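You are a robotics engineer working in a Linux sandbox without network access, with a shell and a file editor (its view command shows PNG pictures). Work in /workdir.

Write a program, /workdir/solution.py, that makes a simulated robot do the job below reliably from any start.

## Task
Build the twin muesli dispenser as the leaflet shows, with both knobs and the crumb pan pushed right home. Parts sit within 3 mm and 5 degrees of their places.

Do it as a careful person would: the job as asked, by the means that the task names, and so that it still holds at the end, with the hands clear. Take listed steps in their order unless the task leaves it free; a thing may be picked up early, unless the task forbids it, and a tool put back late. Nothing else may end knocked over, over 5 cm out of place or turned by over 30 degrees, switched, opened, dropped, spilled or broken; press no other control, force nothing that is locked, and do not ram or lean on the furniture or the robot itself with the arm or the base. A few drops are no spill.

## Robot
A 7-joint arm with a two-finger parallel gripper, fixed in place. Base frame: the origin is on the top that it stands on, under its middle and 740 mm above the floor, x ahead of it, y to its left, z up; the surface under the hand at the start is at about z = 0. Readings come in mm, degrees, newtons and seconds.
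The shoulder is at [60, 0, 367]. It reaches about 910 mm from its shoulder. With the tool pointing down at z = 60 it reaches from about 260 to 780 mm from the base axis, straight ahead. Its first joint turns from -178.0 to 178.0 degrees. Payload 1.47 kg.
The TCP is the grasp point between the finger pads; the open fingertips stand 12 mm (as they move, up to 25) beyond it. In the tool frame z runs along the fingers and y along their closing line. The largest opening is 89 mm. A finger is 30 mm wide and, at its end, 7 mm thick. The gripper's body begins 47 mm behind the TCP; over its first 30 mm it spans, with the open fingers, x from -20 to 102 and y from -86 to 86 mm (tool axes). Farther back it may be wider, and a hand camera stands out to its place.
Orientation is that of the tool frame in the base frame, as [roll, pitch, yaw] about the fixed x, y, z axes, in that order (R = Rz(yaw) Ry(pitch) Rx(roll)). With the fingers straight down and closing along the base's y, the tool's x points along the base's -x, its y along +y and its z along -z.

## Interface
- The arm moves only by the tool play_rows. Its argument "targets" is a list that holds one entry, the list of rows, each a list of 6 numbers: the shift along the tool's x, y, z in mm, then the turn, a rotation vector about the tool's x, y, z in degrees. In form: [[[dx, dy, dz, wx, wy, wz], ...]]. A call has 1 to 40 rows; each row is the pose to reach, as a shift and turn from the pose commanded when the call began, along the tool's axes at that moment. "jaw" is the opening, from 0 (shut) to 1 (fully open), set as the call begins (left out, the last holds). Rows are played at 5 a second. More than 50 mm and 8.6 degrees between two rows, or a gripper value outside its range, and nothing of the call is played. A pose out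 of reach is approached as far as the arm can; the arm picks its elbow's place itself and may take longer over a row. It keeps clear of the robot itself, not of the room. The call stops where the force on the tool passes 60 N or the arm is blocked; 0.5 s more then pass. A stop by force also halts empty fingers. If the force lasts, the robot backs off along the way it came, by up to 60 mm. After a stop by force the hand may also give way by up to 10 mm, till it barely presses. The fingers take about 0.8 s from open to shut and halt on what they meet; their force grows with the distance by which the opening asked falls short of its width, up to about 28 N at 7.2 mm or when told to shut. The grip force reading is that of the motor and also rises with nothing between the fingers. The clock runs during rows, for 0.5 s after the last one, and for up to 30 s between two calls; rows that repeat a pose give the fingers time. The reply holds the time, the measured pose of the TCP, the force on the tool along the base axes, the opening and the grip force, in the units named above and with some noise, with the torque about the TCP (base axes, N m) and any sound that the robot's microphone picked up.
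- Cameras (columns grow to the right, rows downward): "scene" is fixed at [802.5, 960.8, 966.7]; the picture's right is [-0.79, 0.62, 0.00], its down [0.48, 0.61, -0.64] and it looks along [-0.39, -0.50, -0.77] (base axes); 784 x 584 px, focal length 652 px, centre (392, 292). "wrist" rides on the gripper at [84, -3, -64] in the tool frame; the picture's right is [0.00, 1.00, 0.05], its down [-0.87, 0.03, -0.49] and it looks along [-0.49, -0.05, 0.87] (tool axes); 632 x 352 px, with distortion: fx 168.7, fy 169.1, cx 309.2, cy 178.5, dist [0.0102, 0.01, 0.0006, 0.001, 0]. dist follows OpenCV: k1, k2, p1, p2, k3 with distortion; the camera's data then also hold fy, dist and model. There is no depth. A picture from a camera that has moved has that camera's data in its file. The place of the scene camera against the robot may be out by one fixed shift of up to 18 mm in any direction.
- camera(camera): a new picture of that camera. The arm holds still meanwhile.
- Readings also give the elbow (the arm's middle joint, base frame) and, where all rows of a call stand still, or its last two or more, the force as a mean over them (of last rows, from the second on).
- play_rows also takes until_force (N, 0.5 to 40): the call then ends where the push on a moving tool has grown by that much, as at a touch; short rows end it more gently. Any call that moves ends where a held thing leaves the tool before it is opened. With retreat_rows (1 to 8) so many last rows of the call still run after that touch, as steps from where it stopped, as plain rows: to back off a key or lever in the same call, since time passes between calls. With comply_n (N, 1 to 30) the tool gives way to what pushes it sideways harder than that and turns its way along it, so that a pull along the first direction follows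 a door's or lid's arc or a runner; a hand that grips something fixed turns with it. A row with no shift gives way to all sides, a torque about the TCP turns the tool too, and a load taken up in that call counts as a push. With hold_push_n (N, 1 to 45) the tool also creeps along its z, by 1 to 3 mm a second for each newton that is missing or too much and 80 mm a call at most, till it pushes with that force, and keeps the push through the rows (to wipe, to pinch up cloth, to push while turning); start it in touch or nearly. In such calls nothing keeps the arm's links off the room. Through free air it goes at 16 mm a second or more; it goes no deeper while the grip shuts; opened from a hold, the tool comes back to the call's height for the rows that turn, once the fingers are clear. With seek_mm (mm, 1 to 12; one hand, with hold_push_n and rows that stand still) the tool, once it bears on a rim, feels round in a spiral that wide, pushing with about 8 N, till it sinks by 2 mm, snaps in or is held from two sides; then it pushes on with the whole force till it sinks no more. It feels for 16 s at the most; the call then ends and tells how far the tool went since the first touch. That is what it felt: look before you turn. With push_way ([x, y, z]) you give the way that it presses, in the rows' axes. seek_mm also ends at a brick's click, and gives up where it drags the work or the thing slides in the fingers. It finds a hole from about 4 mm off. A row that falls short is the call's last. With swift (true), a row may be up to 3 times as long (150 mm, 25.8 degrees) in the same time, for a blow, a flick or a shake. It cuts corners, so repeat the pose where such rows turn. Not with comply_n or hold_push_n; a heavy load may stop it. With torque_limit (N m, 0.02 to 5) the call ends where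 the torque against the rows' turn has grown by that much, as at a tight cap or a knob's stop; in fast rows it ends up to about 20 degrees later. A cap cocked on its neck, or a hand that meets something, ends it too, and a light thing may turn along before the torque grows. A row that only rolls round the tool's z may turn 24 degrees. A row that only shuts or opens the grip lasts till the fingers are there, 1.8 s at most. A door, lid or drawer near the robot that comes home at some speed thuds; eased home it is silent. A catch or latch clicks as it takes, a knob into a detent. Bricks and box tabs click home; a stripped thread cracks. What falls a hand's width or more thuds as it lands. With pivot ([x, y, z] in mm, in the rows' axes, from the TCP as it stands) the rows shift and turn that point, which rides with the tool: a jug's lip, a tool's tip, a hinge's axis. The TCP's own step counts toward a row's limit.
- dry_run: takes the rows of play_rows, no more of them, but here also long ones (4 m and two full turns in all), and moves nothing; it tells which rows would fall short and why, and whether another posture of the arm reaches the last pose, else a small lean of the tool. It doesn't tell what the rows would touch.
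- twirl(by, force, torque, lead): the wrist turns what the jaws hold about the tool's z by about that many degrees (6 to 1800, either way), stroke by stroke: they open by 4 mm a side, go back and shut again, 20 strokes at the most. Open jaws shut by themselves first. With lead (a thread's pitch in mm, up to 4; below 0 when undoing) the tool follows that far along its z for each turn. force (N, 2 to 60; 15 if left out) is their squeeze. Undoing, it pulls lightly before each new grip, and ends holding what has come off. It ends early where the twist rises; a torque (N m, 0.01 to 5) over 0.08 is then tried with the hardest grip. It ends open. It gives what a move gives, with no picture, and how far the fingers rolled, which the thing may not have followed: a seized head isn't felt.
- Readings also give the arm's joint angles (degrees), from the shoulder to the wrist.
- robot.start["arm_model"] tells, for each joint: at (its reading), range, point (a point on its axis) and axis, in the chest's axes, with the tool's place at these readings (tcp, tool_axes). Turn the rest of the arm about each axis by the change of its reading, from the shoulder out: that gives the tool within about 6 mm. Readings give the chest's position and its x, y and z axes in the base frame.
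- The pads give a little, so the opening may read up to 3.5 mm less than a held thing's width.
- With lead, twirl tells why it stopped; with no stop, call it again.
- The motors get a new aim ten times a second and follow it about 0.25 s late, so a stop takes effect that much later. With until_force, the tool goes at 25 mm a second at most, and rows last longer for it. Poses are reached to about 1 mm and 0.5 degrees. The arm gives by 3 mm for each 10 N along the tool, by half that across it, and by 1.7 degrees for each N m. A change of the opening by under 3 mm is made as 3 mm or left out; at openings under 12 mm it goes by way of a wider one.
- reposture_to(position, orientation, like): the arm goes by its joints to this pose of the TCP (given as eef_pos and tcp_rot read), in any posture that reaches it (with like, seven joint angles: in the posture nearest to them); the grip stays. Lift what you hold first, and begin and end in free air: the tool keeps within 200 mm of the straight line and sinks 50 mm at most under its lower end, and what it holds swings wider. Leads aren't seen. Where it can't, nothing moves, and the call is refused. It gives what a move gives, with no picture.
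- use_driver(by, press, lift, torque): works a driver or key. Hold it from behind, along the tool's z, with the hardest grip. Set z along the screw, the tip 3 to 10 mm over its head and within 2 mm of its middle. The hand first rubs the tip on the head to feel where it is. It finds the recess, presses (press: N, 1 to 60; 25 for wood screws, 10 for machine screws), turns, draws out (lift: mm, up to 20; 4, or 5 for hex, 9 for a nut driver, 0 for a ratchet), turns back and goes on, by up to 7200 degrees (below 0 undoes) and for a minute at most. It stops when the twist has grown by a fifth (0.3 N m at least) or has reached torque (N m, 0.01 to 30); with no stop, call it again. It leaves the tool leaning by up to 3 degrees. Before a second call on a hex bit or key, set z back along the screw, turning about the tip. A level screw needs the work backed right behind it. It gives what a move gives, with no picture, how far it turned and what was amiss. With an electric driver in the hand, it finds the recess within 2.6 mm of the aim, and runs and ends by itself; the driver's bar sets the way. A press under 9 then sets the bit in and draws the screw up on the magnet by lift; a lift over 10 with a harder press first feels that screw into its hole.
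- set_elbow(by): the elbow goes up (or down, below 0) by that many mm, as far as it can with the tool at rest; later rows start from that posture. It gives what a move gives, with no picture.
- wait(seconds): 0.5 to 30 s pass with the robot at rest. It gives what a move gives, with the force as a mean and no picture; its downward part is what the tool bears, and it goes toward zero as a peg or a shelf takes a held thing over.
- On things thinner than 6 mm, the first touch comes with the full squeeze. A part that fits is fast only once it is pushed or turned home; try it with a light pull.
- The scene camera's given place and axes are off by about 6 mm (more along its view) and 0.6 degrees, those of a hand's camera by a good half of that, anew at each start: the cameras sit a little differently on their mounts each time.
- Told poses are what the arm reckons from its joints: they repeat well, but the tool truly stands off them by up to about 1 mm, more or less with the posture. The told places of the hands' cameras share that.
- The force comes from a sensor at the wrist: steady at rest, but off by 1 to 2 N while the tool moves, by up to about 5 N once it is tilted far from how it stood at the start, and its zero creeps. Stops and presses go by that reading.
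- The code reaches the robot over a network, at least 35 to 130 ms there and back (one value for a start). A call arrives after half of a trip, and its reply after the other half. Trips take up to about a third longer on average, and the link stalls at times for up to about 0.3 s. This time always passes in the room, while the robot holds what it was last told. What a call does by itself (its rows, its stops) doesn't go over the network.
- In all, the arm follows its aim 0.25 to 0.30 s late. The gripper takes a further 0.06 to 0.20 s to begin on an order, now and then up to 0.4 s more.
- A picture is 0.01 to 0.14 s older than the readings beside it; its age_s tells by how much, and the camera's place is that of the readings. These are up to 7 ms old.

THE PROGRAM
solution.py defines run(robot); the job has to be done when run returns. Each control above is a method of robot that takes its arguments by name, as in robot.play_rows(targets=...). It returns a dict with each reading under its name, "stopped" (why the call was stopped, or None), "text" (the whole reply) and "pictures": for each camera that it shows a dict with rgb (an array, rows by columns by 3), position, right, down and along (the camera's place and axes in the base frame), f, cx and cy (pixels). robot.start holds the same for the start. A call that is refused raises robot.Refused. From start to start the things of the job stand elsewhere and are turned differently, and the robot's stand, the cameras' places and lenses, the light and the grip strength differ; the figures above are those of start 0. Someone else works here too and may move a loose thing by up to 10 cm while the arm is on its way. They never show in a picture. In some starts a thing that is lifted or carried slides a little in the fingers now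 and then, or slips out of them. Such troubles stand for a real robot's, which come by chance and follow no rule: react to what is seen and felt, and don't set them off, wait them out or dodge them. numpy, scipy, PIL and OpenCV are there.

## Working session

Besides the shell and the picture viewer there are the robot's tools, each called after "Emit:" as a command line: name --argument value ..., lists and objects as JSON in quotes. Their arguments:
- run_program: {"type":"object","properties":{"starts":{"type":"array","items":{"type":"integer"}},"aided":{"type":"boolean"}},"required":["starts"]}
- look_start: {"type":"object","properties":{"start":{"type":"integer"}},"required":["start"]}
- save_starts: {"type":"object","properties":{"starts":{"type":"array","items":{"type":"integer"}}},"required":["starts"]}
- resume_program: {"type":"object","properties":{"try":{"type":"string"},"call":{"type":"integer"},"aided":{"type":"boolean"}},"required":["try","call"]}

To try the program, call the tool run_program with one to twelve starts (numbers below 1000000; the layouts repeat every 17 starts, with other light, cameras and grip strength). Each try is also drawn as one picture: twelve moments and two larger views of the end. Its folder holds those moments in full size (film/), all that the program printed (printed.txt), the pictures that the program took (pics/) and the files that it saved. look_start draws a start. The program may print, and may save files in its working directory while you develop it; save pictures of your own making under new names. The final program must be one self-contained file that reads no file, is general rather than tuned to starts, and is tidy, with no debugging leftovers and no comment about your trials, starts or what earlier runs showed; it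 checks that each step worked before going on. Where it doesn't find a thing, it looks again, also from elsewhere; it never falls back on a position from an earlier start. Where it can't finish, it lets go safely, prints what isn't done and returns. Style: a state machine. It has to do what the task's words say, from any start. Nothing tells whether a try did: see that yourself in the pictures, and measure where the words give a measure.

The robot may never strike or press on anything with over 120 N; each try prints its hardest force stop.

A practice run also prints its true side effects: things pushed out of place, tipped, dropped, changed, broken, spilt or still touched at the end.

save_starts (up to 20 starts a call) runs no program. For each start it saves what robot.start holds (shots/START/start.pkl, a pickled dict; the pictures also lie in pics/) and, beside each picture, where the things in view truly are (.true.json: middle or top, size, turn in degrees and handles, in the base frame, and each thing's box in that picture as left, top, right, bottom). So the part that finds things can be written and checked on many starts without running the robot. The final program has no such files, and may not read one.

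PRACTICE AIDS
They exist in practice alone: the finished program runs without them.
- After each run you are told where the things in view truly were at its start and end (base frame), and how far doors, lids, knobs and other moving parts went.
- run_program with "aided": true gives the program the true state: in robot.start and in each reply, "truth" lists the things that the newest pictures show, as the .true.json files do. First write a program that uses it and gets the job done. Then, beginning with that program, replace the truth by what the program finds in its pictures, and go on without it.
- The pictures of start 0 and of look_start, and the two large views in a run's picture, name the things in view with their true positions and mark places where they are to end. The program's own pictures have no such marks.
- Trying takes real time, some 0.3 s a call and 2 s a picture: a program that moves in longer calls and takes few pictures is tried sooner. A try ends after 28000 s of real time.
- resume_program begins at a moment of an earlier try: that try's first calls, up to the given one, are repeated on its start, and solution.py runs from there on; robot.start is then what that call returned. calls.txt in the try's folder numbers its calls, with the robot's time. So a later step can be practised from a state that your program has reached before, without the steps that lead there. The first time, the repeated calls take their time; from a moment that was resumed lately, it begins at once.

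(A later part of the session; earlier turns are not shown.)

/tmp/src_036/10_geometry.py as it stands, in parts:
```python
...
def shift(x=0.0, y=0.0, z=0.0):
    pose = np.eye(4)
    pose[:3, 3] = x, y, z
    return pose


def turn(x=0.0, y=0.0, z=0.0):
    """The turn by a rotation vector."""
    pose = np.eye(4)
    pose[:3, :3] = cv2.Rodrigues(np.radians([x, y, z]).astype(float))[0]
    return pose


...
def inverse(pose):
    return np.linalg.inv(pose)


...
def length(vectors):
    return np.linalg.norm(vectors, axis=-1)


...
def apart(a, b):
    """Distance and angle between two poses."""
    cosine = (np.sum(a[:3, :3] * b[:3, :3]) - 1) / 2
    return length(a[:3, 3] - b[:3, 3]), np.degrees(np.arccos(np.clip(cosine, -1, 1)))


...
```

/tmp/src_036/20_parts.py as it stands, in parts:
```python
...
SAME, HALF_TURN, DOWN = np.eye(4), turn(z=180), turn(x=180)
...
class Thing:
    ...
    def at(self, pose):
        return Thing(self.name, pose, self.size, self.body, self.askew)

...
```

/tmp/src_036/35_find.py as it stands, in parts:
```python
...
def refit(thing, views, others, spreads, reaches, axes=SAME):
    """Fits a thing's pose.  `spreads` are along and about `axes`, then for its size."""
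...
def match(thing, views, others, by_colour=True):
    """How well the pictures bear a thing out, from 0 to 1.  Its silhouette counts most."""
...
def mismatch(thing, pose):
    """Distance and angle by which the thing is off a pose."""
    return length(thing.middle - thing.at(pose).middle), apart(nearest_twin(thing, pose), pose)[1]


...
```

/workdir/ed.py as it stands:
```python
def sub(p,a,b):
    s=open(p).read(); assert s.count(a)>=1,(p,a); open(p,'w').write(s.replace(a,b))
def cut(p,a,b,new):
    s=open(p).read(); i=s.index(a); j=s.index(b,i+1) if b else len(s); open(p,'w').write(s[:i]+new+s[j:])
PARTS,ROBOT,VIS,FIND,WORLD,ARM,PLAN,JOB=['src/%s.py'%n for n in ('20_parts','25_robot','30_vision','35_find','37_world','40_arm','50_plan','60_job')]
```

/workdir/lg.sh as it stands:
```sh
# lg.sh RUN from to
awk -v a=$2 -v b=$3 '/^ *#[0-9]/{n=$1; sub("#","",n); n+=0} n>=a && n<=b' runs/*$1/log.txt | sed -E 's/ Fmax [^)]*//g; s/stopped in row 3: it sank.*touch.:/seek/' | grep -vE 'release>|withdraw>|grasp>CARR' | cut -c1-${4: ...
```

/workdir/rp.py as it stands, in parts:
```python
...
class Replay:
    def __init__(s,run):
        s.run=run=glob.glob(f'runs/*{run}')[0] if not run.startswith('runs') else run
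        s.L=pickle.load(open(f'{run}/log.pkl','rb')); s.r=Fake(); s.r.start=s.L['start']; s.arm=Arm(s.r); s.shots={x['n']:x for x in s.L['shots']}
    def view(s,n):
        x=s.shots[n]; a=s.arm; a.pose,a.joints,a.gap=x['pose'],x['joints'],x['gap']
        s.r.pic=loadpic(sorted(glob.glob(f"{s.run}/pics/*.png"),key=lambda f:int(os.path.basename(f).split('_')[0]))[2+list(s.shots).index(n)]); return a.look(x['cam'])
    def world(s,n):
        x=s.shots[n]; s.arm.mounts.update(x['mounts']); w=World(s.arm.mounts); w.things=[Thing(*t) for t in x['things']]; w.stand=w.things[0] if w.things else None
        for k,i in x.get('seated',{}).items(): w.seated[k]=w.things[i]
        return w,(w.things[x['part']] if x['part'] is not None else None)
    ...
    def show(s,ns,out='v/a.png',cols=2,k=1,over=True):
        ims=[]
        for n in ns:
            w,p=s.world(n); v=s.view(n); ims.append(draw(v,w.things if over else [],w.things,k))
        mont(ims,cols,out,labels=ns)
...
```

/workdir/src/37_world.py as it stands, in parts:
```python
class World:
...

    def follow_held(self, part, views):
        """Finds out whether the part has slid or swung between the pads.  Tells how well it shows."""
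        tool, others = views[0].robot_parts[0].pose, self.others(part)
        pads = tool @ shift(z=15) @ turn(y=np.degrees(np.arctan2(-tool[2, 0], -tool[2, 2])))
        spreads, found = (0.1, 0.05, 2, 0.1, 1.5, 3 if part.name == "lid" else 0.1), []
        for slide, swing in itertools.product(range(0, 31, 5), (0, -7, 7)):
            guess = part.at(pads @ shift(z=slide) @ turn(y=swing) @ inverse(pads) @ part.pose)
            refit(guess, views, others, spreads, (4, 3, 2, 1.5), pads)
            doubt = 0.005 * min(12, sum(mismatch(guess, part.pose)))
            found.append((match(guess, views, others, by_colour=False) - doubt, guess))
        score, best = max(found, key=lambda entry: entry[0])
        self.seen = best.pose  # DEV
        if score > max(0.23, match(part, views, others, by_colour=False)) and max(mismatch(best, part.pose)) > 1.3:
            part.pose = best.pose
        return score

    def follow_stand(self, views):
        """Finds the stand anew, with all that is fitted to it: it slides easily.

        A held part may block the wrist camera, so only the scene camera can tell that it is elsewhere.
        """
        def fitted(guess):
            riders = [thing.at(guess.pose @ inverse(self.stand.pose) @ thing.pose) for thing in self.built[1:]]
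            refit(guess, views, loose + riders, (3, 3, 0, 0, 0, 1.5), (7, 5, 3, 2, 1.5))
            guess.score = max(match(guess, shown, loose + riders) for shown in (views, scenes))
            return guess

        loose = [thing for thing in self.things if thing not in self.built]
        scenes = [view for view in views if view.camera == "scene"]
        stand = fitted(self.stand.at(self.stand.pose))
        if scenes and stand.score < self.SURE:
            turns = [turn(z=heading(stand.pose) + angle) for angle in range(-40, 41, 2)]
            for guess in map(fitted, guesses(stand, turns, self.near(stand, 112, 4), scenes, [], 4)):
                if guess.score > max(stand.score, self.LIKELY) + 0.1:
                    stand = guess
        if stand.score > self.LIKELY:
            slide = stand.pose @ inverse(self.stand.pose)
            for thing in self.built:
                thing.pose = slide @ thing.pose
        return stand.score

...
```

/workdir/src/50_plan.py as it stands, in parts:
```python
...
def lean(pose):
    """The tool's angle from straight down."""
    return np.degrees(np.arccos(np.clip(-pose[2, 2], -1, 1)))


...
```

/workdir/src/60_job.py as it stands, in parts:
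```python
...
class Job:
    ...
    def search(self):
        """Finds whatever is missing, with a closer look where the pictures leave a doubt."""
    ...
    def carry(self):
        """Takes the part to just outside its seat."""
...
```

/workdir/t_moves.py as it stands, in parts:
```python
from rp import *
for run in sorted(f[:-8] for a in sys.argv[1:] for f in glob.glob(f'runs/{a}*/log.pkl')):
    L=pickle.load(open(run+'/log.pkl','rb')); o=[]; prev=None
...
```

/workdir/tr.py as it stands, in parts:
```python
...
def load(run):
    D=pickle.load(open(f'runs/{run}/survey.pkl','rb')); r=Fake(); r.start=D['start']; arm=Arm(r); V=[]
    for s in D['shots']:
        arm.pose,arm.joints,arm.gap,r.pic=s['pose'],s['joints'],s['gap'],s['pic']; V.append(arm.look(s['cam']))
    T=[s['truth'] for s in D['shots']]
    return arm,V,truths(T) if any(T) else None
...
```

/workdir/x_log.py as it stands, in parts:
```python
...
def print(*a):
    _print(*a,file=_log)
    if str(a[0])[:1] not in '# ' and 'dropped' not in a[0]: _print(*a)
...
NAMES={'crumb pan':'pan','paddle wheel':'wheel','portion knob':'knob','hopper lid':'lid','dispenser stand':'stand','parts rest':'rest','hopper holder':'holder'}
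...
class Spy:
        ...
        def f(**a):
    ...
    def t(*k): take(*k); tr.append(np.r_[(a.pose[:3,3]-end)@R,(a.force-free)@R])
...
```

Emit:
run_program --starts '[76,68,69,70]' --aided true

```text
start 76: the program ran to its end; ended at 643 s after 316 calls; force stops 0; side effects: none; picture: runs/037_start76/film.png
truly, at the start (base frame, mm): crumb pan middle [598.0, -23.0, 10.0], turned 40.0 degrees; muesli tag middle [277.0, -396.0, 20.0], turned 11.0 degrees; chute middle [295.0, 153.0, 38.0], turned -62.0 degrees; paddle wheel middle [259.0, -75.0, 12.0], turned 25.0 degrees; portion knob middle [449.0, -245.0, 14.0], turned 79.0 degrees; hopper middle [144.0, -306.0, 65.0], turned -44.0 degrees; hopper lid middle [694.0, 140.0, 8.0], turned -129.0 degrees; granola tag middle [472.0, -189.0, 20.0], turned 78.0 degrees; chute middle [507.0, 397.0, 38.0], turned -161.0 degrees; paddle wheel middle [618.0, 289.0, 12.0], turned 35.0 degrees; portion knob middle [223.0, -397.0, 14.0], turned 12.0 degrees; hopper middle [638.0, 501.0, 34.0], turned -132.0 degrees; hopper lid middle [839.0, 296.0, 8.0], turned 81.0 degrees; dispenser stand middle [449.0, 90.0, 59.0], turned 53.0 degrees; leaflet middle [431.0, 526.0, 117.0], turned 49.0 degrees; hopper holder middle [706.0, 352.0, 3.0], turned 50.0 degrees
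truly, at the end (base frame, mm): crumb pan middle [445.0, 94.0, 20.0], turned 53.0 degrees; muesli tag middle [277.0, -396.0, 20.0], turned 11.0 degrees; chute middle [295.0, 153.0, 38.0], turned -62.0 degrees; paddle wheel middle [259.0, -75.0, 12.0], turned 25.0 degrees; portion knob middle [449.0, -245.0, 14.0], turned 79.0 degrees; hopper middle [144.0, -306.0, 65.0], turned -44.0 degrees; hopper lid middle [694.0, 140.0, 8.0], turned -129.0 degrees; granola tag middle [472.0, -189.0, 20.0], turned 78.0 degrees; chute middle [507.0, 397.0, 38.0], turned -161.0 degrees; paddle wheel middle [618.0, 289.0, 12.0], turned 35.0 degrees; portion knob middle [223.0, -397.0, 14.0], turned 12.0 degrees; hopper middle [631.0, 15.0, 65.0], turned -52.0 degrees; hopper lid middle [840.0, 297.0, 8.0], turned 81.0 degrees; hopper holder middle [706.0, 352.0, 3.0], turned 50.0 degrees
CARRY: stopped in row 16: the force on the tool changed by as much as was asked; the commanded pose now lies on the row's line, as far along as the tool got
CARRY: stopped in row 17: the force on the tool changed by as much as was asked; the commanded pose now lies on the row's line, as far along as the tool got
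RECOVER: stopped in row 7: the held thing left the tool; the commanded pose is now the measured one
APPROACH: the hopper is gone
CARRY: stopped in row 16: the force on the tool changed by as much as was asked; the commanded pose now lies on the row's line, as far along as the tool got
CARRY: stopped in row 18: the force on the tool changed by as much as was asked; the commanded pose now lies on the row's line, as far along as the tool got
CARRY: stopped in row 22: the force on the tool changed by as much as was asked; the commanded pose now lies on the row's line, as far along as the tool got
Not fitted: muesli tag, granola tag, left chute, right chute, left wheel, right wheel, left knob, right knob, left hopper, right hopper, left lid, right lid
END mem 920

start 68: the program ran to its end; ended at 1041 s after 791 calls; force stops 0; side effects: none; picture: runs/037_start68/film.png
truly, at the start (base frame, mm): crumb pan middle [487.0, 317.0, 18.0], turned 94.0 degrees; muesli tag middle [508.0, 535.0, 29.0], turned -99.0 degrees; chute middle [187.0, 66.0, 48.0], turned 81.0 degrees; paddle wheel middle [311.0, 96.0, 20.0], turned 88.0 degrees; portion knob middle [404.0, -4.0, 22.0], turned -13.0 degrees; hopper middle [279.0, -138.0, 76.0], turned 178.0 degrees; hopper lid middle [491.0, 124.0, 16.0], turned -84.0 degrees; granola tag middle [454.0, -48.0, 29.0], turned 166.0 degrees; chute middle [152.0, 374.0, 48.0], turned -112.0 degrees; paddle wheel middle [370.0, 565.0, 20.0], turned 113.0 degrees; portion knob middle [471.0, 473.0, 22.0], turned 86.0 degrees; hopper middle [364.0, 784.0, 76.0], turned 178.0 degrees; hopper lid middle [526.0, 645.0, 16.0], turned 0.0 degrees; dispenser stand middle [300.0, 313.0, 70.0], turned 84.0 degrees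; parts rest middle [476.0, 512.0, 11.0], turned 86.0 degrees; hopper holder middle [307.0, 656.0, 11.0], turned 60.0 degrees
truly, at the end (base frame, mm): crumb pan middle [340.0, 309.0, 28.0], turned 83.0 degrees; muesli tag middle [309.0, 180.0, 151.0], turned -96.0 degrees; chute middle [297.0, 384.0, 151.0], turned 83.0 degrees; paddle wheel middle [295.0, 384.0, 158.0], turned -97.0 degrees; portion knob middle [312.0, 382.0, 158.0], turned 83.0 degrees; hopper middle [297.0, 383.0, 261.0], turned -97.0 degrees; hopper lid middle [297.0, 383.0, 347.0], turned -97.0 degrees; granola tag middle [340.0, 441.0, 151.0], turned 83.0 degrees; chute middle [281.0, 245.0, 151.0], turned -96.0 degrees; paddle wheel middle [280.0, 245.0, 158.0], turned 84.0 degrees; portion knob middle [297.0, 243.0, 158.0], turned 84.0 degrees; hopper middle [281.0, 244.0, 261.0], turned -96.0 degrees; hopper lid middle [281.0, 245.0, 347.0], turned 83.0 degrees
The dispenser is built.
END crumb pan[0.6,-45,-0.7;-1,0] right wheel[0.4,2.9,0;-1,0] mem 656

start 69: the program ran to its end; ended at 1121 s after 797 calls; force stops 0; side effects: none; picture: runs/037_start69/film.png
truly, at the start (base frame, mm): crumb pan middle [521.0, 262.0, 10.0], turned 84.0 degrees; muesli tag middle [511.0, 504.0, 21.0], turned 98.0 degrees; chute middle [145.0, 339.0, 39.0], turned 88.0 degrees; paddle wheel middle [396.0, 54.0, 13.0], turned 83.0 degrees; portion knob middle [474.0, 2.0, 14.0], turned 95.0 degrees; hopper middle [225.0, -8.0, 76.0], turned -89.0 degrees; hopper lid middle [385.0, -168.0, 9.0], turned 120.0 degrees; granola tag middle [508.0, 59.0, 21.0], turned 66.0 degrees; chute middle [256.0, 613.0, 39.0], turned 76.0 degrees; paddle wheel middle [418.0, 533.0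, 13.0], turned 81.0 degrees; portion knob middle [506.0, 421.0, 14.0], turned 99.0 degrees; hopper middle [371.0, 763.0, 67.0], turned 2.0 degrees; hopper lid middle [542.0, 678.0, 9.0], turned 35.0 degrees; dispenser stand middle [336.0, 313.0, 61.0], turned 84.0 degrees; leaflet middle [68.0, 641.0, 123.0], turned 85.0 degrees; hopper holder middle [361.0, 646.0, 4.0], turned 99.0 degrees
truly, at the end (base frame, mm): crumb pan middle [331.0, 315.0, 20.0], turned 84.0 degrees; muesli tag middle [346.0, 184.0, 140.0], turned 84.0 degrees; chute middle [332.0, 381.0, 140.0], turned 84.0 degrees; paddle wheel middle [331.0, 381.0, 147.0], turned 84.0 degrees; portion knob middle [347.0, 379.0, 147.0], turned 84.0 degrees; hopper middle [333.0, 381.0, 247.0], turned 84.0 degrees; hopper lid middle [333.0, 380.0, 331.0], turned 84.0 degrees; granola tag middle [373.0, 438.0, 140.0], turned 84.0 degrees; chute middle [320.0, 246.0, 140.0], turned 85.0 degrees; paddle wheel middle [318.0, 247.0, 147.0], turned 85.0 degrees; portion knob middle [334.0, 245.0, 147.0], turned 85.0 degrees; hopper middle [320.0, 246.0, 247.0], turned 84.0 degrees; hopper lid middle [319.0, 246.0, 331.0], turned -96.0 degrees
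APPROACH: the hopper is not where it was
The dispenser is built.
END muesli tag[0.2,1.3,0.4;0,5] mem 614

start 70: the program ran to its end; ended at 1246 s after 847 calls; force stops 0; side effects: none; picture: runs/037_start70/film.png
truly, at the start (base frame, mm): crumb pan middle [302.0, 413.0, 16.0], turned 124.0 degrees; muesli tag middle [227.0, 635.0, 26.0], turned -48.0 degrees; chute middle [236.0, 115.0, 44.0], turned 133.0 degrees; paddle wheel middle [329.0, 169.0, 18.0], turned 107.0 degrees; portion knob middle [537.0, -15.0, 20.0], turned 166.0 degrees; hopper middle [270.0, 2.0, 79.0], turned -58.0 degrees; hopper lid middle [448.0, 197.0, 15.0], turned 131.0 degrees; granola tag middle [475.0, 15.0, 26.0], turned -21.0 degrees; chute middle [22.0, 480.0, 44.0], turned -62.0 degrees; paddle wheel middle [112.0, 603.0, 18.0], turned 139.0 degrees; portion knob middle [274.0, 591.0, 20.0], turned 138.0 degrees; hopper middle [-45.0, 632.0, 70.0], turned 139.0 degrees; hopper lid middle [99.0, 753.0, 15.0], turned -86.0 degrees; dispenser stand middle [172.0, 335.0, 65.0], turned 123.0 degrees; parts rest middle [490.0, 0.0, 10.0], turned 161.0 degrees
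truly, at the end (base frame, mm): crumb pan middle [167.0, 333.0, 26.0], turned 123.0 degrees; muesli tag middle [257.0, 244.0, 141.0], turned -57.0 degrees; chute middle [128.0, 385.0, 141.0], turned 123.0 degrees; paddle wheel middle [128.0, 384.0, 148.0], turned 122.0 degrees; portion knob middle [141.0, 392.0, 148.0], turned 123.0 degrees; hopper middle [128.0, 385.0, 245.0], turned 123.0 degrees; hopper lid middle [127.0, 385.0, 326.0], turned 123.0 degrees; granola tag middle [125.0, 452.0, 141.0], turned -57.0 degrees; chute middle [199.0, 274.0, 141.0], turned 123.0 degrees; paddle wheel middle [197.0, 274.0, 148.0], turned 123.0 degrees; portion knob middle [211.0, 283.0, 148.0], turned 123.0 degrees; hopper middle [199.0, 274.0, 245.0], turned 123.0 degrees; hopper lid middle [199.0, 273.0, 326.0], turned -57.0 degrees; dispenser stand middle [172.0, 335.0, 65.0], turned 123.0 degrees
CARRY: the held thing left the tool; the commanded pose is now the measured one
RECOVER: the arm fell short
The dispenser is built.
END mem 787
```

```bash
cd /workdir; sh lg.sh 037_start68 50 160 260; echo; sh lg.sh 037_start76 120 320 230;  echo; grep -A8 -B3 "left the tool" runs/037_start70/log.txt | cut -c1-200 | head -20; echo; grep -E "tag cost|sway|centre|revisit" runs/037_start69/log.txt | cut -c1-250
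```

```text
#51 search>CHOO hopper:2mm|41 missing []  cpu106
#51 choose>APPR == crumb pan cost 6 w4 lean 0,0 
#64 approach>GRAS  pan[-1.7,0.2,0.4|63] pan[0.1,0.5,-0.4|66] pan[0.2,0.2,-0.2|61]
#74 carry>LOWE  held[0,-1,-0.2|53] stand[0.7,0.2,-0.1|60] held[0,-0.7,-0.2|61] stand[-0.1,0.1,0|57] stand[0,0,0|23]
#87 lower>RELE  creep(0.2)
#111 push>CHEC  stand[-0.5,1.6,-0.3|49] creep(48)
#118 check>CHOO  stand[0.3,-0.9,0|64] seated[0.5,-19,0.4,-0.7,0.2,-0.3|34] seated[0.5,1.9,-0.9,-0.7,-0.1,-0.2|32]
#118 choose>APPR == park lid cost 27 w23 lean 30,30  cpu12
#128 approach>GRAS  lid[0.1,0,0|84] lid[0,0.1,0.1|74] lid[-0.1,0,0|71]
#139 carry>LOWE  held[-0.3,0.4,-0.2|66] stand[-0.2,-0.5,0.2|70] held[-0.4,0.6,0|68] stand[0.3,-0.2,0|67]
#157 lower>RELE  creep(-0.9)

#133 push>CHEC  stand[0.4,-0.5,-0.2|58] creep(0.5)
#135 check>CHOO  stand[-0.3,0.1,0.1|68] seated[1,-0.9,1.2,1.8,-0.5,-0.4|54]
#135 choose>APPR == park hopper cost 61 w48 lean 21,15  cpu25
#146 approach>GRAS  hopp[-0.1,0,0|46] hopp[-0.2,-0.1,-0.1|38] hopp[0.1,0.1,0.1|28] cpu9
    #154 play_rows stopped in row 16: the force on the tool changed by as much as was ask  F [-0.2, -0.1, -1.6]
#154 carry>None  held[-1,5.9,-7.3|15] stand[-0.2,-0.2,-0.1|66]
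CARRY: stopped in row 16: the force on the tool changed by as much as was asked; the commanded pose now lies on the row's line, as far along as the tool got
#156 recover>CARR  
    #160 play_rows stopped in row 17: the force on the tool changed by as much as was ask  F [-0.5, -0.4, -1.4]
#160 carry>None  held[0.6,0,-7.3|17] stand[0.2,0.1,0|66]
CARRY: stopped in row 17: the force on the tool changed by as much as was asked; the commanded pose now lies on the row's line, as far along as the tool got
    #162 play_rows stopped in row 7: the held thing left the tool; the commanded pose is   F [-0.7, -0.1, 0.6]
#162 recover>None  
RECOVER: stopped in row 7: the held thing left the tool; the commanded pose is now the measured one
#163 recover>SEAR  
#194 search>CHOO wheel:2mm|48 rest:268mm|60 muesli tag:1mm|46 granola tag:1mm|25 hopper:89mm|31 missing []  cpu299
#194 choose>APPR == park hopper cost 23 w38 lean 0,0  cpu62
#199 approach>None stand:999mm|0 chute:999mm|66 chute:999mm|100 wheel:999mm|51 wheel:999mm|47 lid:999mm|100 lid:999mm|71 pan:999mm|54 rest:999mm|59 rest:999mm|60 hopper:999mm|55 knob:999mm|60 knob:999mm|55 muesli tag:999mm|44 gran
APPROACH: the hopper is gone
#199 recover>SEAR  
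#237 search>CHOO wheel:2mm|47 rest:268mm|60 muesli tag:1mm|44 missing ['hopper']  cpu299
#237 choose>APPR == park lid cost 50 w22 lean 45,45  cpu14
#250 approach>GRAS  lid[-0.2,-0.2,0.1|79] lid[-0.2,-0.3,-0.1|71] lid[-0.2,-0.1,0|71]
    #261 play_rows stopped in row 16: the force on the tool changed by as much as was ask  F [-0.5, 0.3, -0.3]
#261 carry>None  held[-0.8,0.7,-0.4|72] stand[-0.2,0.3,0|68]
CARRY: stopped in row 16: the force on the tool changed by as much as was asked; the commanded pose now lies on the row's line, as far along as the tool got
#263 recover>CARR  
    #267 play_rows stopped in row 18: the force on the tool changed by as much as was ask  F [-0.5, 0.2, -0.4]
#267 carry>None  held[0,0,0|3] stand[0.1,0,0|68]
CARRY: stopped in row 18: the force on the tool changed by as much as was asked; the commanded pose now lies on the row's line, as far along as the tool got
#269 recover>CARR  
    #273 play_rows stopped in row 22: the force on the tool changed by as much as was ask  F [-0.3, 0.1, 0.0]
#273 carry>None  held[0.4,-0.4,0.3|2] stand[-0.1,0,0|66]
CARRY: stopped in row 22: the force on the tool changed by as much as was asked; the commanded pose now lies on the row's line, as far along as the tool got
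#275 recover>CARR  
#285 carry>LOWE  held[1.4,-1.4,0|3] stand[0.1,-0.1,0.1|64] held[-19,16,-7.3|12] stand[0.1,-0.1,-0.1|58]
#307 lower>RELE  creep(1)
#313 check>RECO  lid[1.2,-0.9,-0.5|82]
#314 recover>FINI  
Not fitted: muesli tag, granola tag, left chute, right chute, left wheel, right wheel, left knob, right knob, left hopper, right hopper, left lid, right lid
#315 finish>DONE  
END mem 920

#183 choose>APPR == granola tag cost 2 w4 lean 0,0 
#192 approach>GRAS  gran[0.3,-0.1,-0.1|67] gran[-0.1,0.1,0.4|68] gran[-0.1,0.1,0.2|67]
#195 grasp>CARR gap 3.9 
    #197 reposture_to the held thing left the tool; the commanded pose is now the measured o {'heard': 'thud'} F [-6.3, 3.1, 0.4]
#197 carry>None  
CARRY: the held thing left the tool; the commanded pose is now the measured one
#198 recover>None  
RECOVER: the arm fell short
#199 recover>SEAR  
#233 search>CHOO wheel:1mm|50 wheel:1mm|49 hopper:1mm|45 granola tag:1mm|32 missing []  cpu82
#233 choose>APPR == park granola tag cost 63 w48 lean 5,15  cpu70
#242 approach>GRAS  gran[0,0,-0.4|68] gran[0.1,-0.2,0.2|64] gran[-0.3,0,0.6|56]
#251 grasp>CARR gap 48.4 creep(None Fmax 0.5,0.2,0.4)
#257 carry>LOWE  held[0,0,1.1|61] stand[-0.1,0.4,-0.1|65] held[-0.1,0.2,0.6|52] stand[0,0,0|65]

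#156 choose>APPR == muesli tag cost 1 w4 lean 0,0 
#215 lower>RELE  creep(0.7 Fmax 0.4,0.9,5.8) centre(0.6,-0.6,-0.7,-0.6,0.6,0.7,-0.2)
#217 steady>WITH  sway 0.6/[0]
#222 choose>APPR == granola tag cost 1 w4 lean 0,0 
#280 lower>RELE  creep(-0.3 Fmax 0.8,0.6,3.1) centre(0.4,-0.4,-0.4,-0.7,0.5,0.2)
#282 steady>WITH  sway 0.2/[0]
#590 revisit>STEA  stand[0.4,0.1,-0.2|69]
#591 steady>WITH  sway 1.6/[0]
#606 revisit>STEA  stand[0.6,-0.2,0.1|70]
#607 steady>WITH  sway -4.2/[5]
```

```bash
cd /workdir; export OMP_NUM_THREADS=1 OPENBLAS_NUM_THREADS=1; cat > t.py <<'E'
from rp import *
for run in sorted(f[:-8] for a in ('024','026','03') for f in glob.glob(f'runs/{a}*/log.pkl')):
    L=pickle.load(open(run+'/log.pkl','rb'))
    for n,s,tr in L.get('creeps',[]):
        if s=='crumb pan' and np.ptp(tr[:,1])>10: print(run[5:].replace('start',''),' '.join(f'{-f*10:.0f}' for f in tr[:,4]),'| end %.1f'%tr[-1,1], 'side %.1f %.1f'%tuple(abs(tr[:,[3,5]]).max(0)))
R=Replay('037_start68'); R.show([n for n in R.shots if 87<n<116][:4])
E
python3 t.py
```

```text
024_37 -4 -3 -0 -1 -1 -4 5 2 5 3 5 9 7 3 10 29 | end -3.4 side 0.5 0.4
024_38 -0 1 1 2 2 3 3 2 3 2 1 -0 3 1 20 31 | end -1.9 side 0.6 0.3
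024_42 -0 -4 2 2 2 0 3 -0 2 4 0 4 2 1 2 33 | end -3.2 side 0.5 0.6
024_46 -1 1 1 2 -0 2 2 -0 2 1 1 5 1 2 11 30 | end -1.1 side 0.3 0.3
024_47 -1 -1 -1 0 1 2 6 9 8 3 5 9 9 6 -1 22 34 | end -2.0 side 0.5 0.3
024_50 -0 -2 -2 -1 -2 -2 -2 -2 -4 -2 -4 -2 -2 -2 -1 8 15 15 17 | end 0.9 side 0.5 0.6
026_37 2 3 3 4 1 2 11 8 8 4 3 5 7 11 12 10 7 16 43 | end -2.6 side 0.9 0.3
026_40 -1 -1 -2 -2 -1 0 7 6 5 11 7 6 -1 1 4 16 43 | end -2.4 side 0.7 0.7
026_42 -3 2 3 1 1 3 4 3 10 3 4 6 1 5 7 28 | end -1.7 side 0.5 0.8
026_43 2 2 1 -0 2 2 1 1 4 1 6 1 3 4 4 11 37 | end -2.1 side 0.3 0.3
026_44 2 1 3 2 1 3 8 3 4 5 1 6 -0 3 4 6 26 | end -2.2 side 0.9 0.4
026_48 1 0 -0 2 2 -0 8 2 6 2 6 1 2 4 22 | end -2.0 side 0.6 0.4
030_52 0 0 1 4 2 2 2 7 5 3 7 7 3 5 3 21 34 | end -0.7 side 0.6 0.5
030_53 -0 -1 -1 2 -1 -1 4 7 -0 1 1 4 4 -0 1 0 24 | end -1.0 side 0.3 0.2
030_56 -4 0 -1 -0 3 -1 -6 0 -3 1 1 0 -4 -3 0 -2 16 41 | end -1.0 side 0.6 0.4
030_58 1 0 1 2 2 2 6 3 2 4 2 2 7 2 3 5 26 | end -1.6 side 0.5 0.1
030_62 3 4 3 3 3 0 4 4 5 2 7 8 9 8 8 20 43 | end -1.1 side 0.5 0.3
030_66 2 1 1 3 1 4 3 2 2 3 4 4 2 2 6 6 22 | end -1.1 side 0.4 0.2
031_41 -0 -0 -1 1 -0 -0 3 0 2 5 4 2 5 2 3 2 20 41 | end 0.2 side 0.3 0.5
031_45 -1 -0 0 1 3 2 5 2 2 3 2 4 5 3 2 3 8 27 | end -0.2 side 0.5 0.4
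031_53 1 -1 2 1 3 -1 6 6 4 3 4 6 3 4 2 11 24 | end -0.7 side 0.5 0.4
031_66 -0 -0 -0 2 1 2 3 1 2 2 1 2 3 2 3 1 17 16 17 | end 1.7 side 0.3 0.2
034_51 -2 -1 -0 -0 -1 -0 5 4 2 -1 -2 -1 -0 -2 -0 2 21 35 | end -1.1 side 0.9 0.4
034_55 -0 1 2 2 -0 1 3 1 2 4 1 1 3 1 5 12 27 | end -1.6 side 0.2 0.3
034_57 -1 2 4 1 1 1 2 2 1 1 -2 -1 2 1 25 | end -2.7 side 0.4 0.9
035_60 1 2 2 1 2 2 4 2 4 3 4 -0 3 4 3 4 13 23 | end 0.3 side 0.4 0.4
036_71 2 4 3 -1 1 3 7 4 5 5 3 4 2 7 7 4 17 33 | end -0.9 side 0.4 0.3
036_72 -0 2 3 3 2 3 2 4 4 3 2 3 3 3 1 4 17 30 | end -1.8 side 0.9 0.1
036_76 0 2 2 1 -0 1 4 6 3 2 3 5 5 1 3 23 | end -0.5 side 0.5 0.3
036_81 -0 -2 -2 -0 3 2 5 1 4 0 4 2 0 1 3 6 4 5 26 | end 1.4 side 0.8 0.4
037_68 -1 -2 -1 -1 -0 -2 11 8 13 8 12 8 11 10 | end -48.0 side 0.3 0.5
037_69 -0 -1 2 -0 2 2 1 2 -2 2 2 3 1 3 0 1 23 | end -0.5 side 0.4 0.3
037_70 -1 0 0 2 2 3 4 5 7 4 7 5 3 5 3 11 33 | end -1.4 side 0.3 0.3
037_76 -0 -2 -1 1 1 -0 1 4 2 1 1 1 1 1 3 25 | end -0.5 side 0.3 0.2
```

View /workdir/v/a.png

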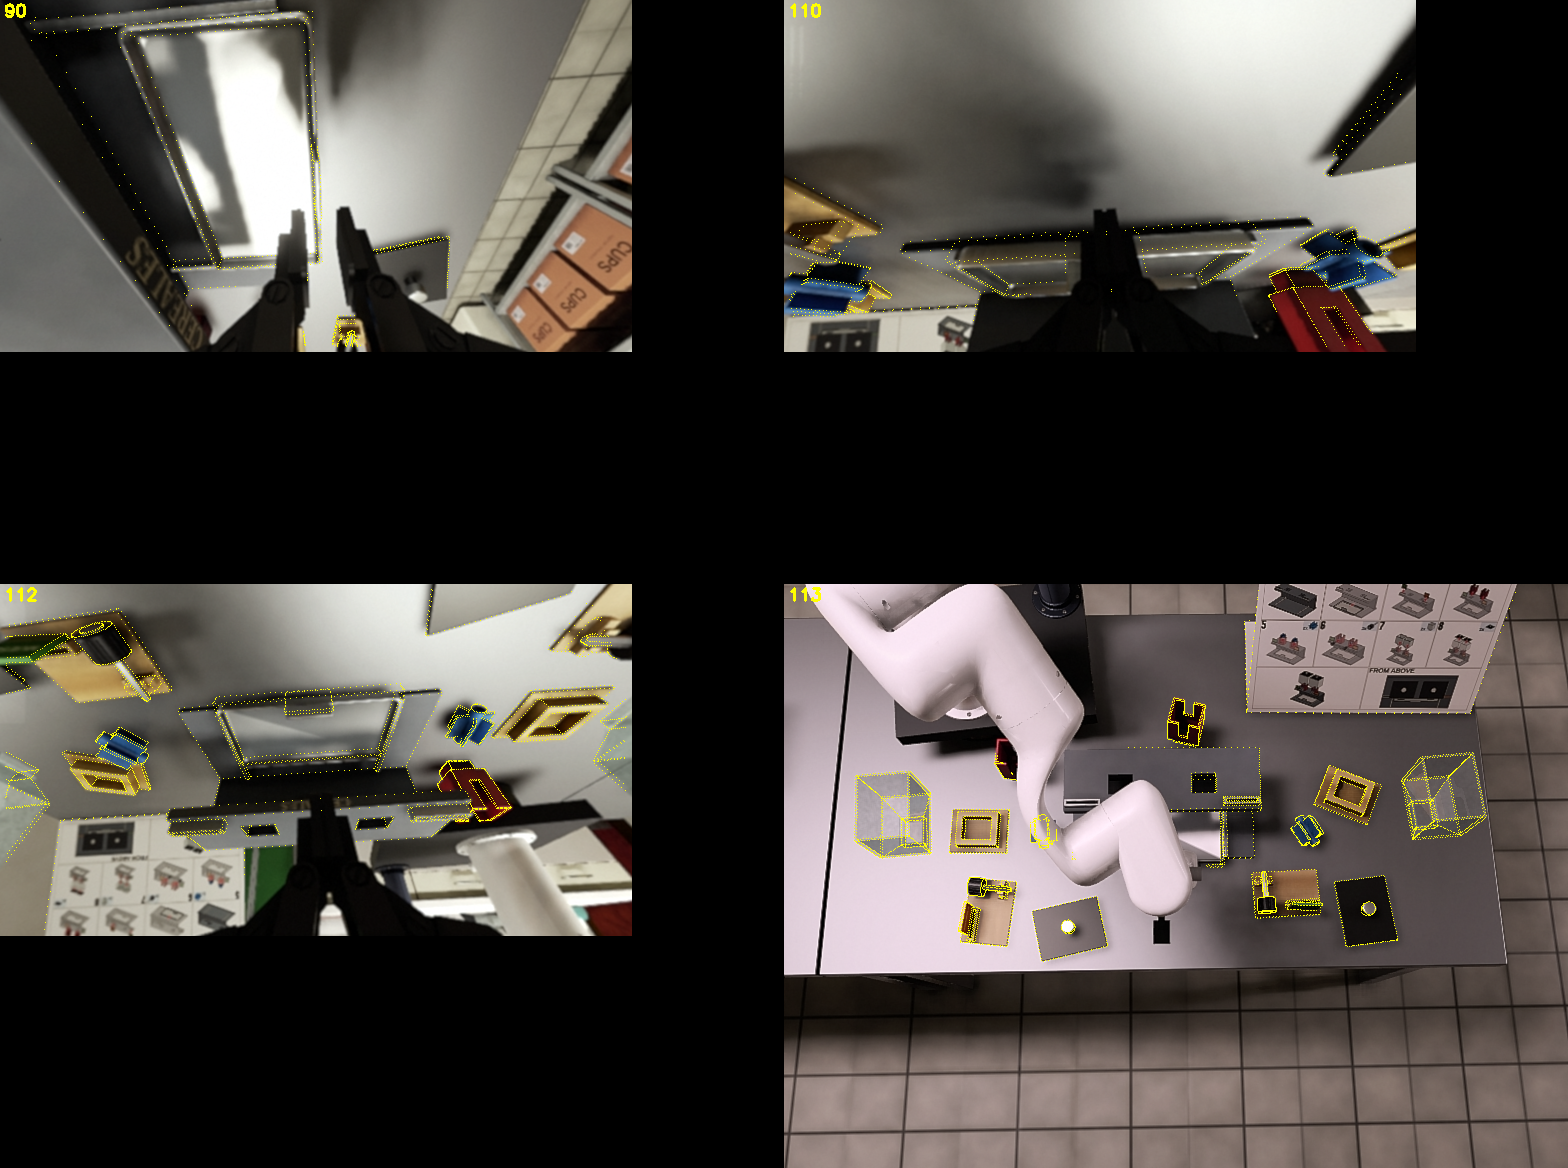

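```bash
cd /workdir; python3 - <<'E'
import glob,re,collections
D=collections.defaultdict(list); S=collections.defaultdict(list); M=[]
for f in sorted(glob.glob('runs/02[4-9]*/log.txt')+glob.glob('runs/03*/log.txt')):
    for l in open(f):
        m=re.search(r'== (.*) cost',l)
        if m: name=m[1].split()[-1]
        if 'revisit>' in l: name='tag'
        if 'check>CHOO' in l: D[name].append(int(re.findall(r'seated\[[^|]*\|(-?\d+)',l)[-1]))
        h=re.findall(r'sway ([-\d.]+)/\[(\d+)\]',l)
        for a,b in h: S[int(b)].append(abs(float(a)))
        if len(h)>1: M.append(h)
for k,v in D.items(): print(k,len(v),sorted(v)[:8])
for k in sorted(S): print(k,len(S[k]),sorted(S[k])[-14:])
print(M)
E
```

```text
pan 34 [32, 41, 46, 48, 48, 50, 51, 51]
tag 96 [44, 46, 47, 47, 50, 51, 51, 51]
chute 60 [48, 61, 62, 63, 63, 63, 64, 65]
wheel 57 [34, 39, 42, 44, 47, 48, 48, 49]
knob 55 [44, 47, 48, 48, 50, 50, 51, 51]
hopper 48 [37, 39, 40, 40, 40, 42, 43, 43]
lid 46 [55, 66, 67, 68, 68, 69, 69, 69]
0 60 [1.1, 1.1, 1.1, 1.2, 1.2, 1.2, 1.3, 1.4, 1.6, 1.6, 1.8, 1.9, 2.1, 2.7]
1 10 [0.1, 0.3, 0.6, 0.7, 1.4, 1.5, 1.6, 2.3, 2.3, 3.5]
2 1 [3.3]
3 2 [3.9, 5.2]
4 2 [2.5, 2.9]
5 3 [4.2, 5.2, 5.7]
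6 5 [5.0, 5.5, 5.6, 6.4, 7.2]
[[('5.7', '5'), ('-1.2', '0')], [('-5.2', '3'), ('-2.7', '0'), ('-0.9', '0')], [('2.9', '4'), ('2.5', '4')], [('3.5', '1'), ('3.3', '2'), ('2.3', '1')], [('5.2', '5'), ('-0.6', '0')], [('5.5', '6'), ('-0.7', '1')], [('7.2', '6'), ('6.4', '6'), ('1.6', '1')], [('5.6', '6'), ('0.4', '0')], [('5.0', '6'), ('-1.0', '0')]]
```

```bash
cd /workdir; export OMP_NUM_THREADS=1 OPENBLAS_NUM_THREADS=1; cat > t.py <<'E'
from rp import *
R=Replay('037_start76'); ns=[n for n in R.shots if 144<n<166]
for n in ns:
    x=R.shots[n]; print(n,x['cam'],x['pose'][:3,3],x['pose'][2,:3],x['gap'],[(carry(inverse(x['pose']),t['centre']).round(),t['tilt']) for t in x['truth'] if t['name']=='hopper' and t['centre'][0]>400])
R.show(ns[:3])
E
python3 t.py; sed -n '146,163p' runs/037_start76/calls.txt | tr '\n' ';'; grep "^#149\|^#150" runs/037_start76/log.txt
```

```text
145 wrist [691.1 449.1  44.7] [ 0.26 -0.25 -0.93] 67.5 [(array([-76.,  -5.,  -8.]), 90)]
146 scene [691.1 449.1  44.7] [ 0.26 -0.25 -0.93] 67.5 [(array([-76.,  -5.,  -8.]), 90)]
152 wrist [638.3  -7.9 225.9] [ 0.26 -0.   -0.97] 48.0 [(array([-39.,   0.,  85.]), 174)]
153 scene [638.3  -7.9 225.9] [ 0.26 -0.   -0.97] 48.0 [(array([-39.,   0.,  85.]), 174)]
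158 wrist [638.3  -7.9 228.5] [ 0.26 -0.   -0.97] 48.0 [(array([-37.,  -1.,  85.]), 176)]
159 scene [638.3  -7.9 228.5] [ 0.26 -0.   -0.97] 48.0 [(array([-37.,  -1.,  85.]), 176)]
146 259.2 s camera;147 263.5 s play_rows;148 265.3 s play_rows;149 267.7 s play_rows;150 270.0 s reposture_to;151 272.1 s reposture_to;152 272.2 s camera;153 272.3 s camera;154 277.3 s play_rows;155 279.1 s play_rows;156 281.3 s play_rows;157 282.2 s reposture_to;158 282.2 s camera;159 282.3 s camera;160 287.5 s play_rows;161 289.3 s play_rows;162 290.9 s play_rows;163 292.8 s play_rows;#149 grasp>CARR gap 48.0 
```

View /workdir/v/a.png

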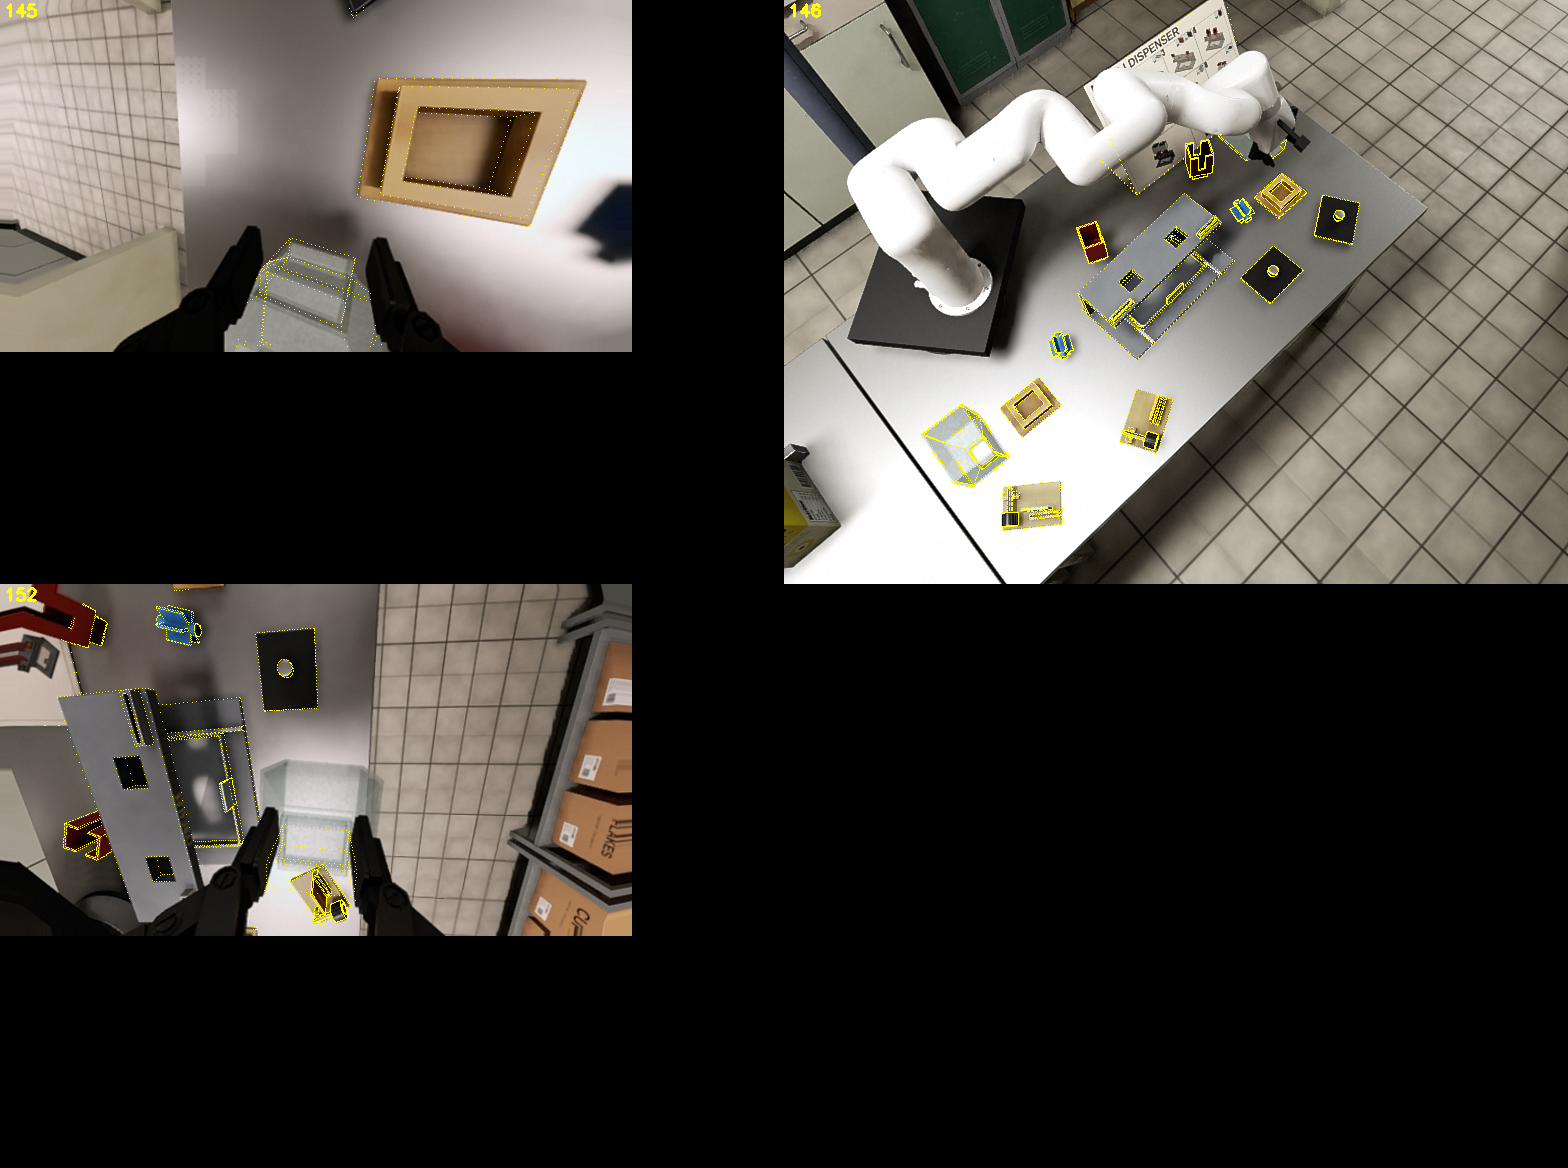

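```bash
cd /workdir; grep -A5 "park hopper" runs/0[23]*/log.txt | grep -E "==|carry|grasp|lower|insert" | sed -E 's/runs\///; s/\/log.txt//; s/stand\[[^]]*\]//g' | cut -c1-170
```

```text
024_start42:#630 choose>APPR == park hopper cost 69 w48 lean 21,15  cpu19
024_start42-#645 grasp>None gap 68.1 
024_start42:#647 choose>APPR == park hopper cost 70 w48 lean 15,0  cpu19
024_start42-#662 grasp>None gap 68.1 
024_start42:#664 choose>APPR == park hopper cost 73 w48 lean 15,0  cpu19
024_start42-#675 grasp>None gap 67.6 
024_start42:#677 choose>APPR == park hopper cost 77 w48 lean 21,15  cpu20
024_start42-#692 grasp>None gap 68.9 
024_start42:#694 choose>APPR == park hopper cost 67 w48 lean 15,0  cpu19
024_start42-#709 grasp>None gap 68.1 
024_start42:#711 choose>APPR == park hopper cost 69 w48 lean 21,15  cpu19
024_start42-#723 grasp>None gap 68.1 
024_start42:#725 choose>APPR == park hopper cost 71 w48 lean 15,0  cpu21
024_start42-#740 grasp>None gap 68.1 
024_start42:#742 choose>APPR == park hopper cost 63 w48 lean 15,0  cpu19
024_start42-#756 grasp>None gap 68.1 
024_start47:#151 choose>APPR == park hopper cost 21 w40 lean 0,0  cpu12
024_start47-#164 grasp>CARR gap 40.3 
024_start47-#170 carry>INSE  held[0,5.3,-0.9|29] held[0,5.2,-0.6|26]
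024_start47-#190 insert>RELE off -0.2,0.2,-0.6 creep(-0.2 Fmax 0.6,0.6,2.9)
026_start42:#649 choose>APPR == park hopper cost 69 w48 lean 21,15  cpu39
026_start42:#664 choose>APPR == park hopper cost 21 w38 lean 0,0  cpu63
026_start42:#668 choose>APPR == park hopper cost 65 w48 lean 15,0  cpu38
026_start42-#683 grasp>CARR gap 55.1 
026_start42-#692 carry>INSE  held[0,0,0|27] held[0,-0.1,-0.3|26]
026_start42-#701 insert>RELE off -0.2,0.6,10 creep(9.7 Fmax 0.6,0.2,3.7)
031_start53:#750 choose>APPR == park hopper cost 25 w47 lean 10,0  cpu24
031_start53-#766 grasp>CARR gap 46.8 
031_start53-#772 carry>LOWE  held[0,0,0.1|42]  held[0,0.6,0.1|48] 
031_start53-#788 lower>RELE  creep(0.2 Fmax 0.4,0.9,4.3)
037_start76:#135 choose>APPR == park hopper cost 61 w48 lean 21,15  cpu25
037_start76-#149 grasp>CARR gap 48.0 
037_start76-#154 carry>None  held[-1,5.9,-7.3|15] 
037_start76:#194 choose>APPR == park hopper cost 23 w38 lean 0,0  cpu62
037_start76-#237 choose>APPR == park lid cost 50 w22 lean 45,45  cpu14
```

```bash
cd /workdir; export OMP_NUM_THREADS=1 OPENBLAS_NUM_THREADS=1; cat > /tmp/e.py <<'E'
from ed import *
cut(WORLD,"    def follow_held(self, part, views):","    def follow_stand(self, views):",'''    def follow_held(self, part, views):
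        """Finds out whether the part has slid or swung between the pads.  Tells how well it shows."""
        def fitted(slide, swing, play):
            guess = part.at(pads @ shift(z=slide) @ turn(y=swing) @ inverse(pads) @ part.pose)
            refit(guess, views, others, (play, 0.05, 2 + play, 0.1, 1.5 + play, spin), (4, 3, 2, 1.5), pads)
            doubt = 0.005 * min(12, sum(mismatch(guess, part.pose))) + 0.01 * play
            guess.score = match(guess, views, others, by_colour=False) - doubt
            return guess

        tool, others, spin = views[0].robot_parts[0].pose, self.others(part), 3 if part.name == "lid" else 0.1
        pads = tool @ shift(z=15) @ turn(y=np.degrees(np.arctan2(-tool[2, 0], -tool[2, 2])))
        found = [fitted(slide, swing, 0.1) for slide in range(0, 31, 5) for swing in (0, -7, 7)]
        if all(guess.score < self.FAINT for guess in found):
            found += [fitted(slide, swing, 4) for slide in (0, 8, 16) for swing in range(-96, 97, 8)]
        best = max(found, key=lambda guess: guess.score)
        self.seen = best.pose  # DEV
        if best.score > max(0.23, match(part, views, others, by_colour=False)) and max(mismatch(best, part.pose)) > 1.3:
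            part.pose = best.pose
        return best.score

''')
E
python3 /tmp/e.py; cat > t.py <<'E'
from rp import *
for run,n in (('037_start76',152),('037_start76',158),('036_start72',461),('036_start76',689),('024_start38',411),('024_start47',166),('026_start42',691),('034_start55',995),('037_start76',265),('034_start55',676)):
    R=Replay(run); n=min((m for m,x in R.shots.items() if x['cam']=='wrist'),key=lambda m:abs(m-n)); w,p=R.world(n); V=[R.view(n),R.view(n+1)]; x=R.shots[n]
    T=min([t for t in x['truth'] if NAMES.get(t['name'],t['name'])==p.name],key=lambda t:length(p.middle-t['centre'])); p0=p.pose; e0=length(p.middle-T['centre']); t0=time.process_time()
    s=w.follow_held(p,V); q=p.at(w.seen); print(run,n,p.name,'score %.2f err %.1f -> %.1f (seen %.1f) tilt %d seen %.0f turned %.0f t%.0f'%(s,e0,length(p.middle-T['centre']),length(q.middle-T['centre']),T['tilt'],lean(q.pose@DOWN),apart(q.pose,p0)[1],time.process_time()-t0))
E
python3 t.py
```

```text
037_start76 152 hopper score 0.31 err 96.5 -> 5.1 (seen 5.1) tilt 174 seen 171 turned 81 t5
037_start76 158 hopper score 0.26 err 97.7 -> 9.4 (seen 9.4) tilt 176 seen 172 turned 82 t5
036_start72 461 wheel score 0.27 err 2.9 -> 1.8 (seen 1.8) tilt 75 seen 57 turned 57 t3
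036_start76 689 hopper score 0.33 err 24.0 -> 2.6 (seen 2.6) tilt 2 seen 1 turned 1 t2
024_start38 411 wheel score 0.19 err 2.9 -> 2.9 (seen 3.1) tilt 71 seen 0 turned 0 t3
024_start47 166 hopper score 0.29 err 5.1 -> 1.7 (seen 1.7) tilt 94 seen 91 turned 1 t1
026_start42 691 hopper score 0.26 err 2.4 -> 2.4 (seen 2.4) tilt 90 seen 90 turned 0 t6
034_start55 995 hopper score 0.19 err 50.7 -> 50.7 (seen 53.6) tilt 28 seen 1 turned 1 t5
037_start76 265 lid score 0.55 err 4.6 -> 4.5 (seen 4.5) tilt 43 seen 42 turned 42 t3
034_start55 676 wheel score 0.21 err 4.6 -> 4.6 (seen 4.8) tilt 72 seen 0 turned 0 t3
```

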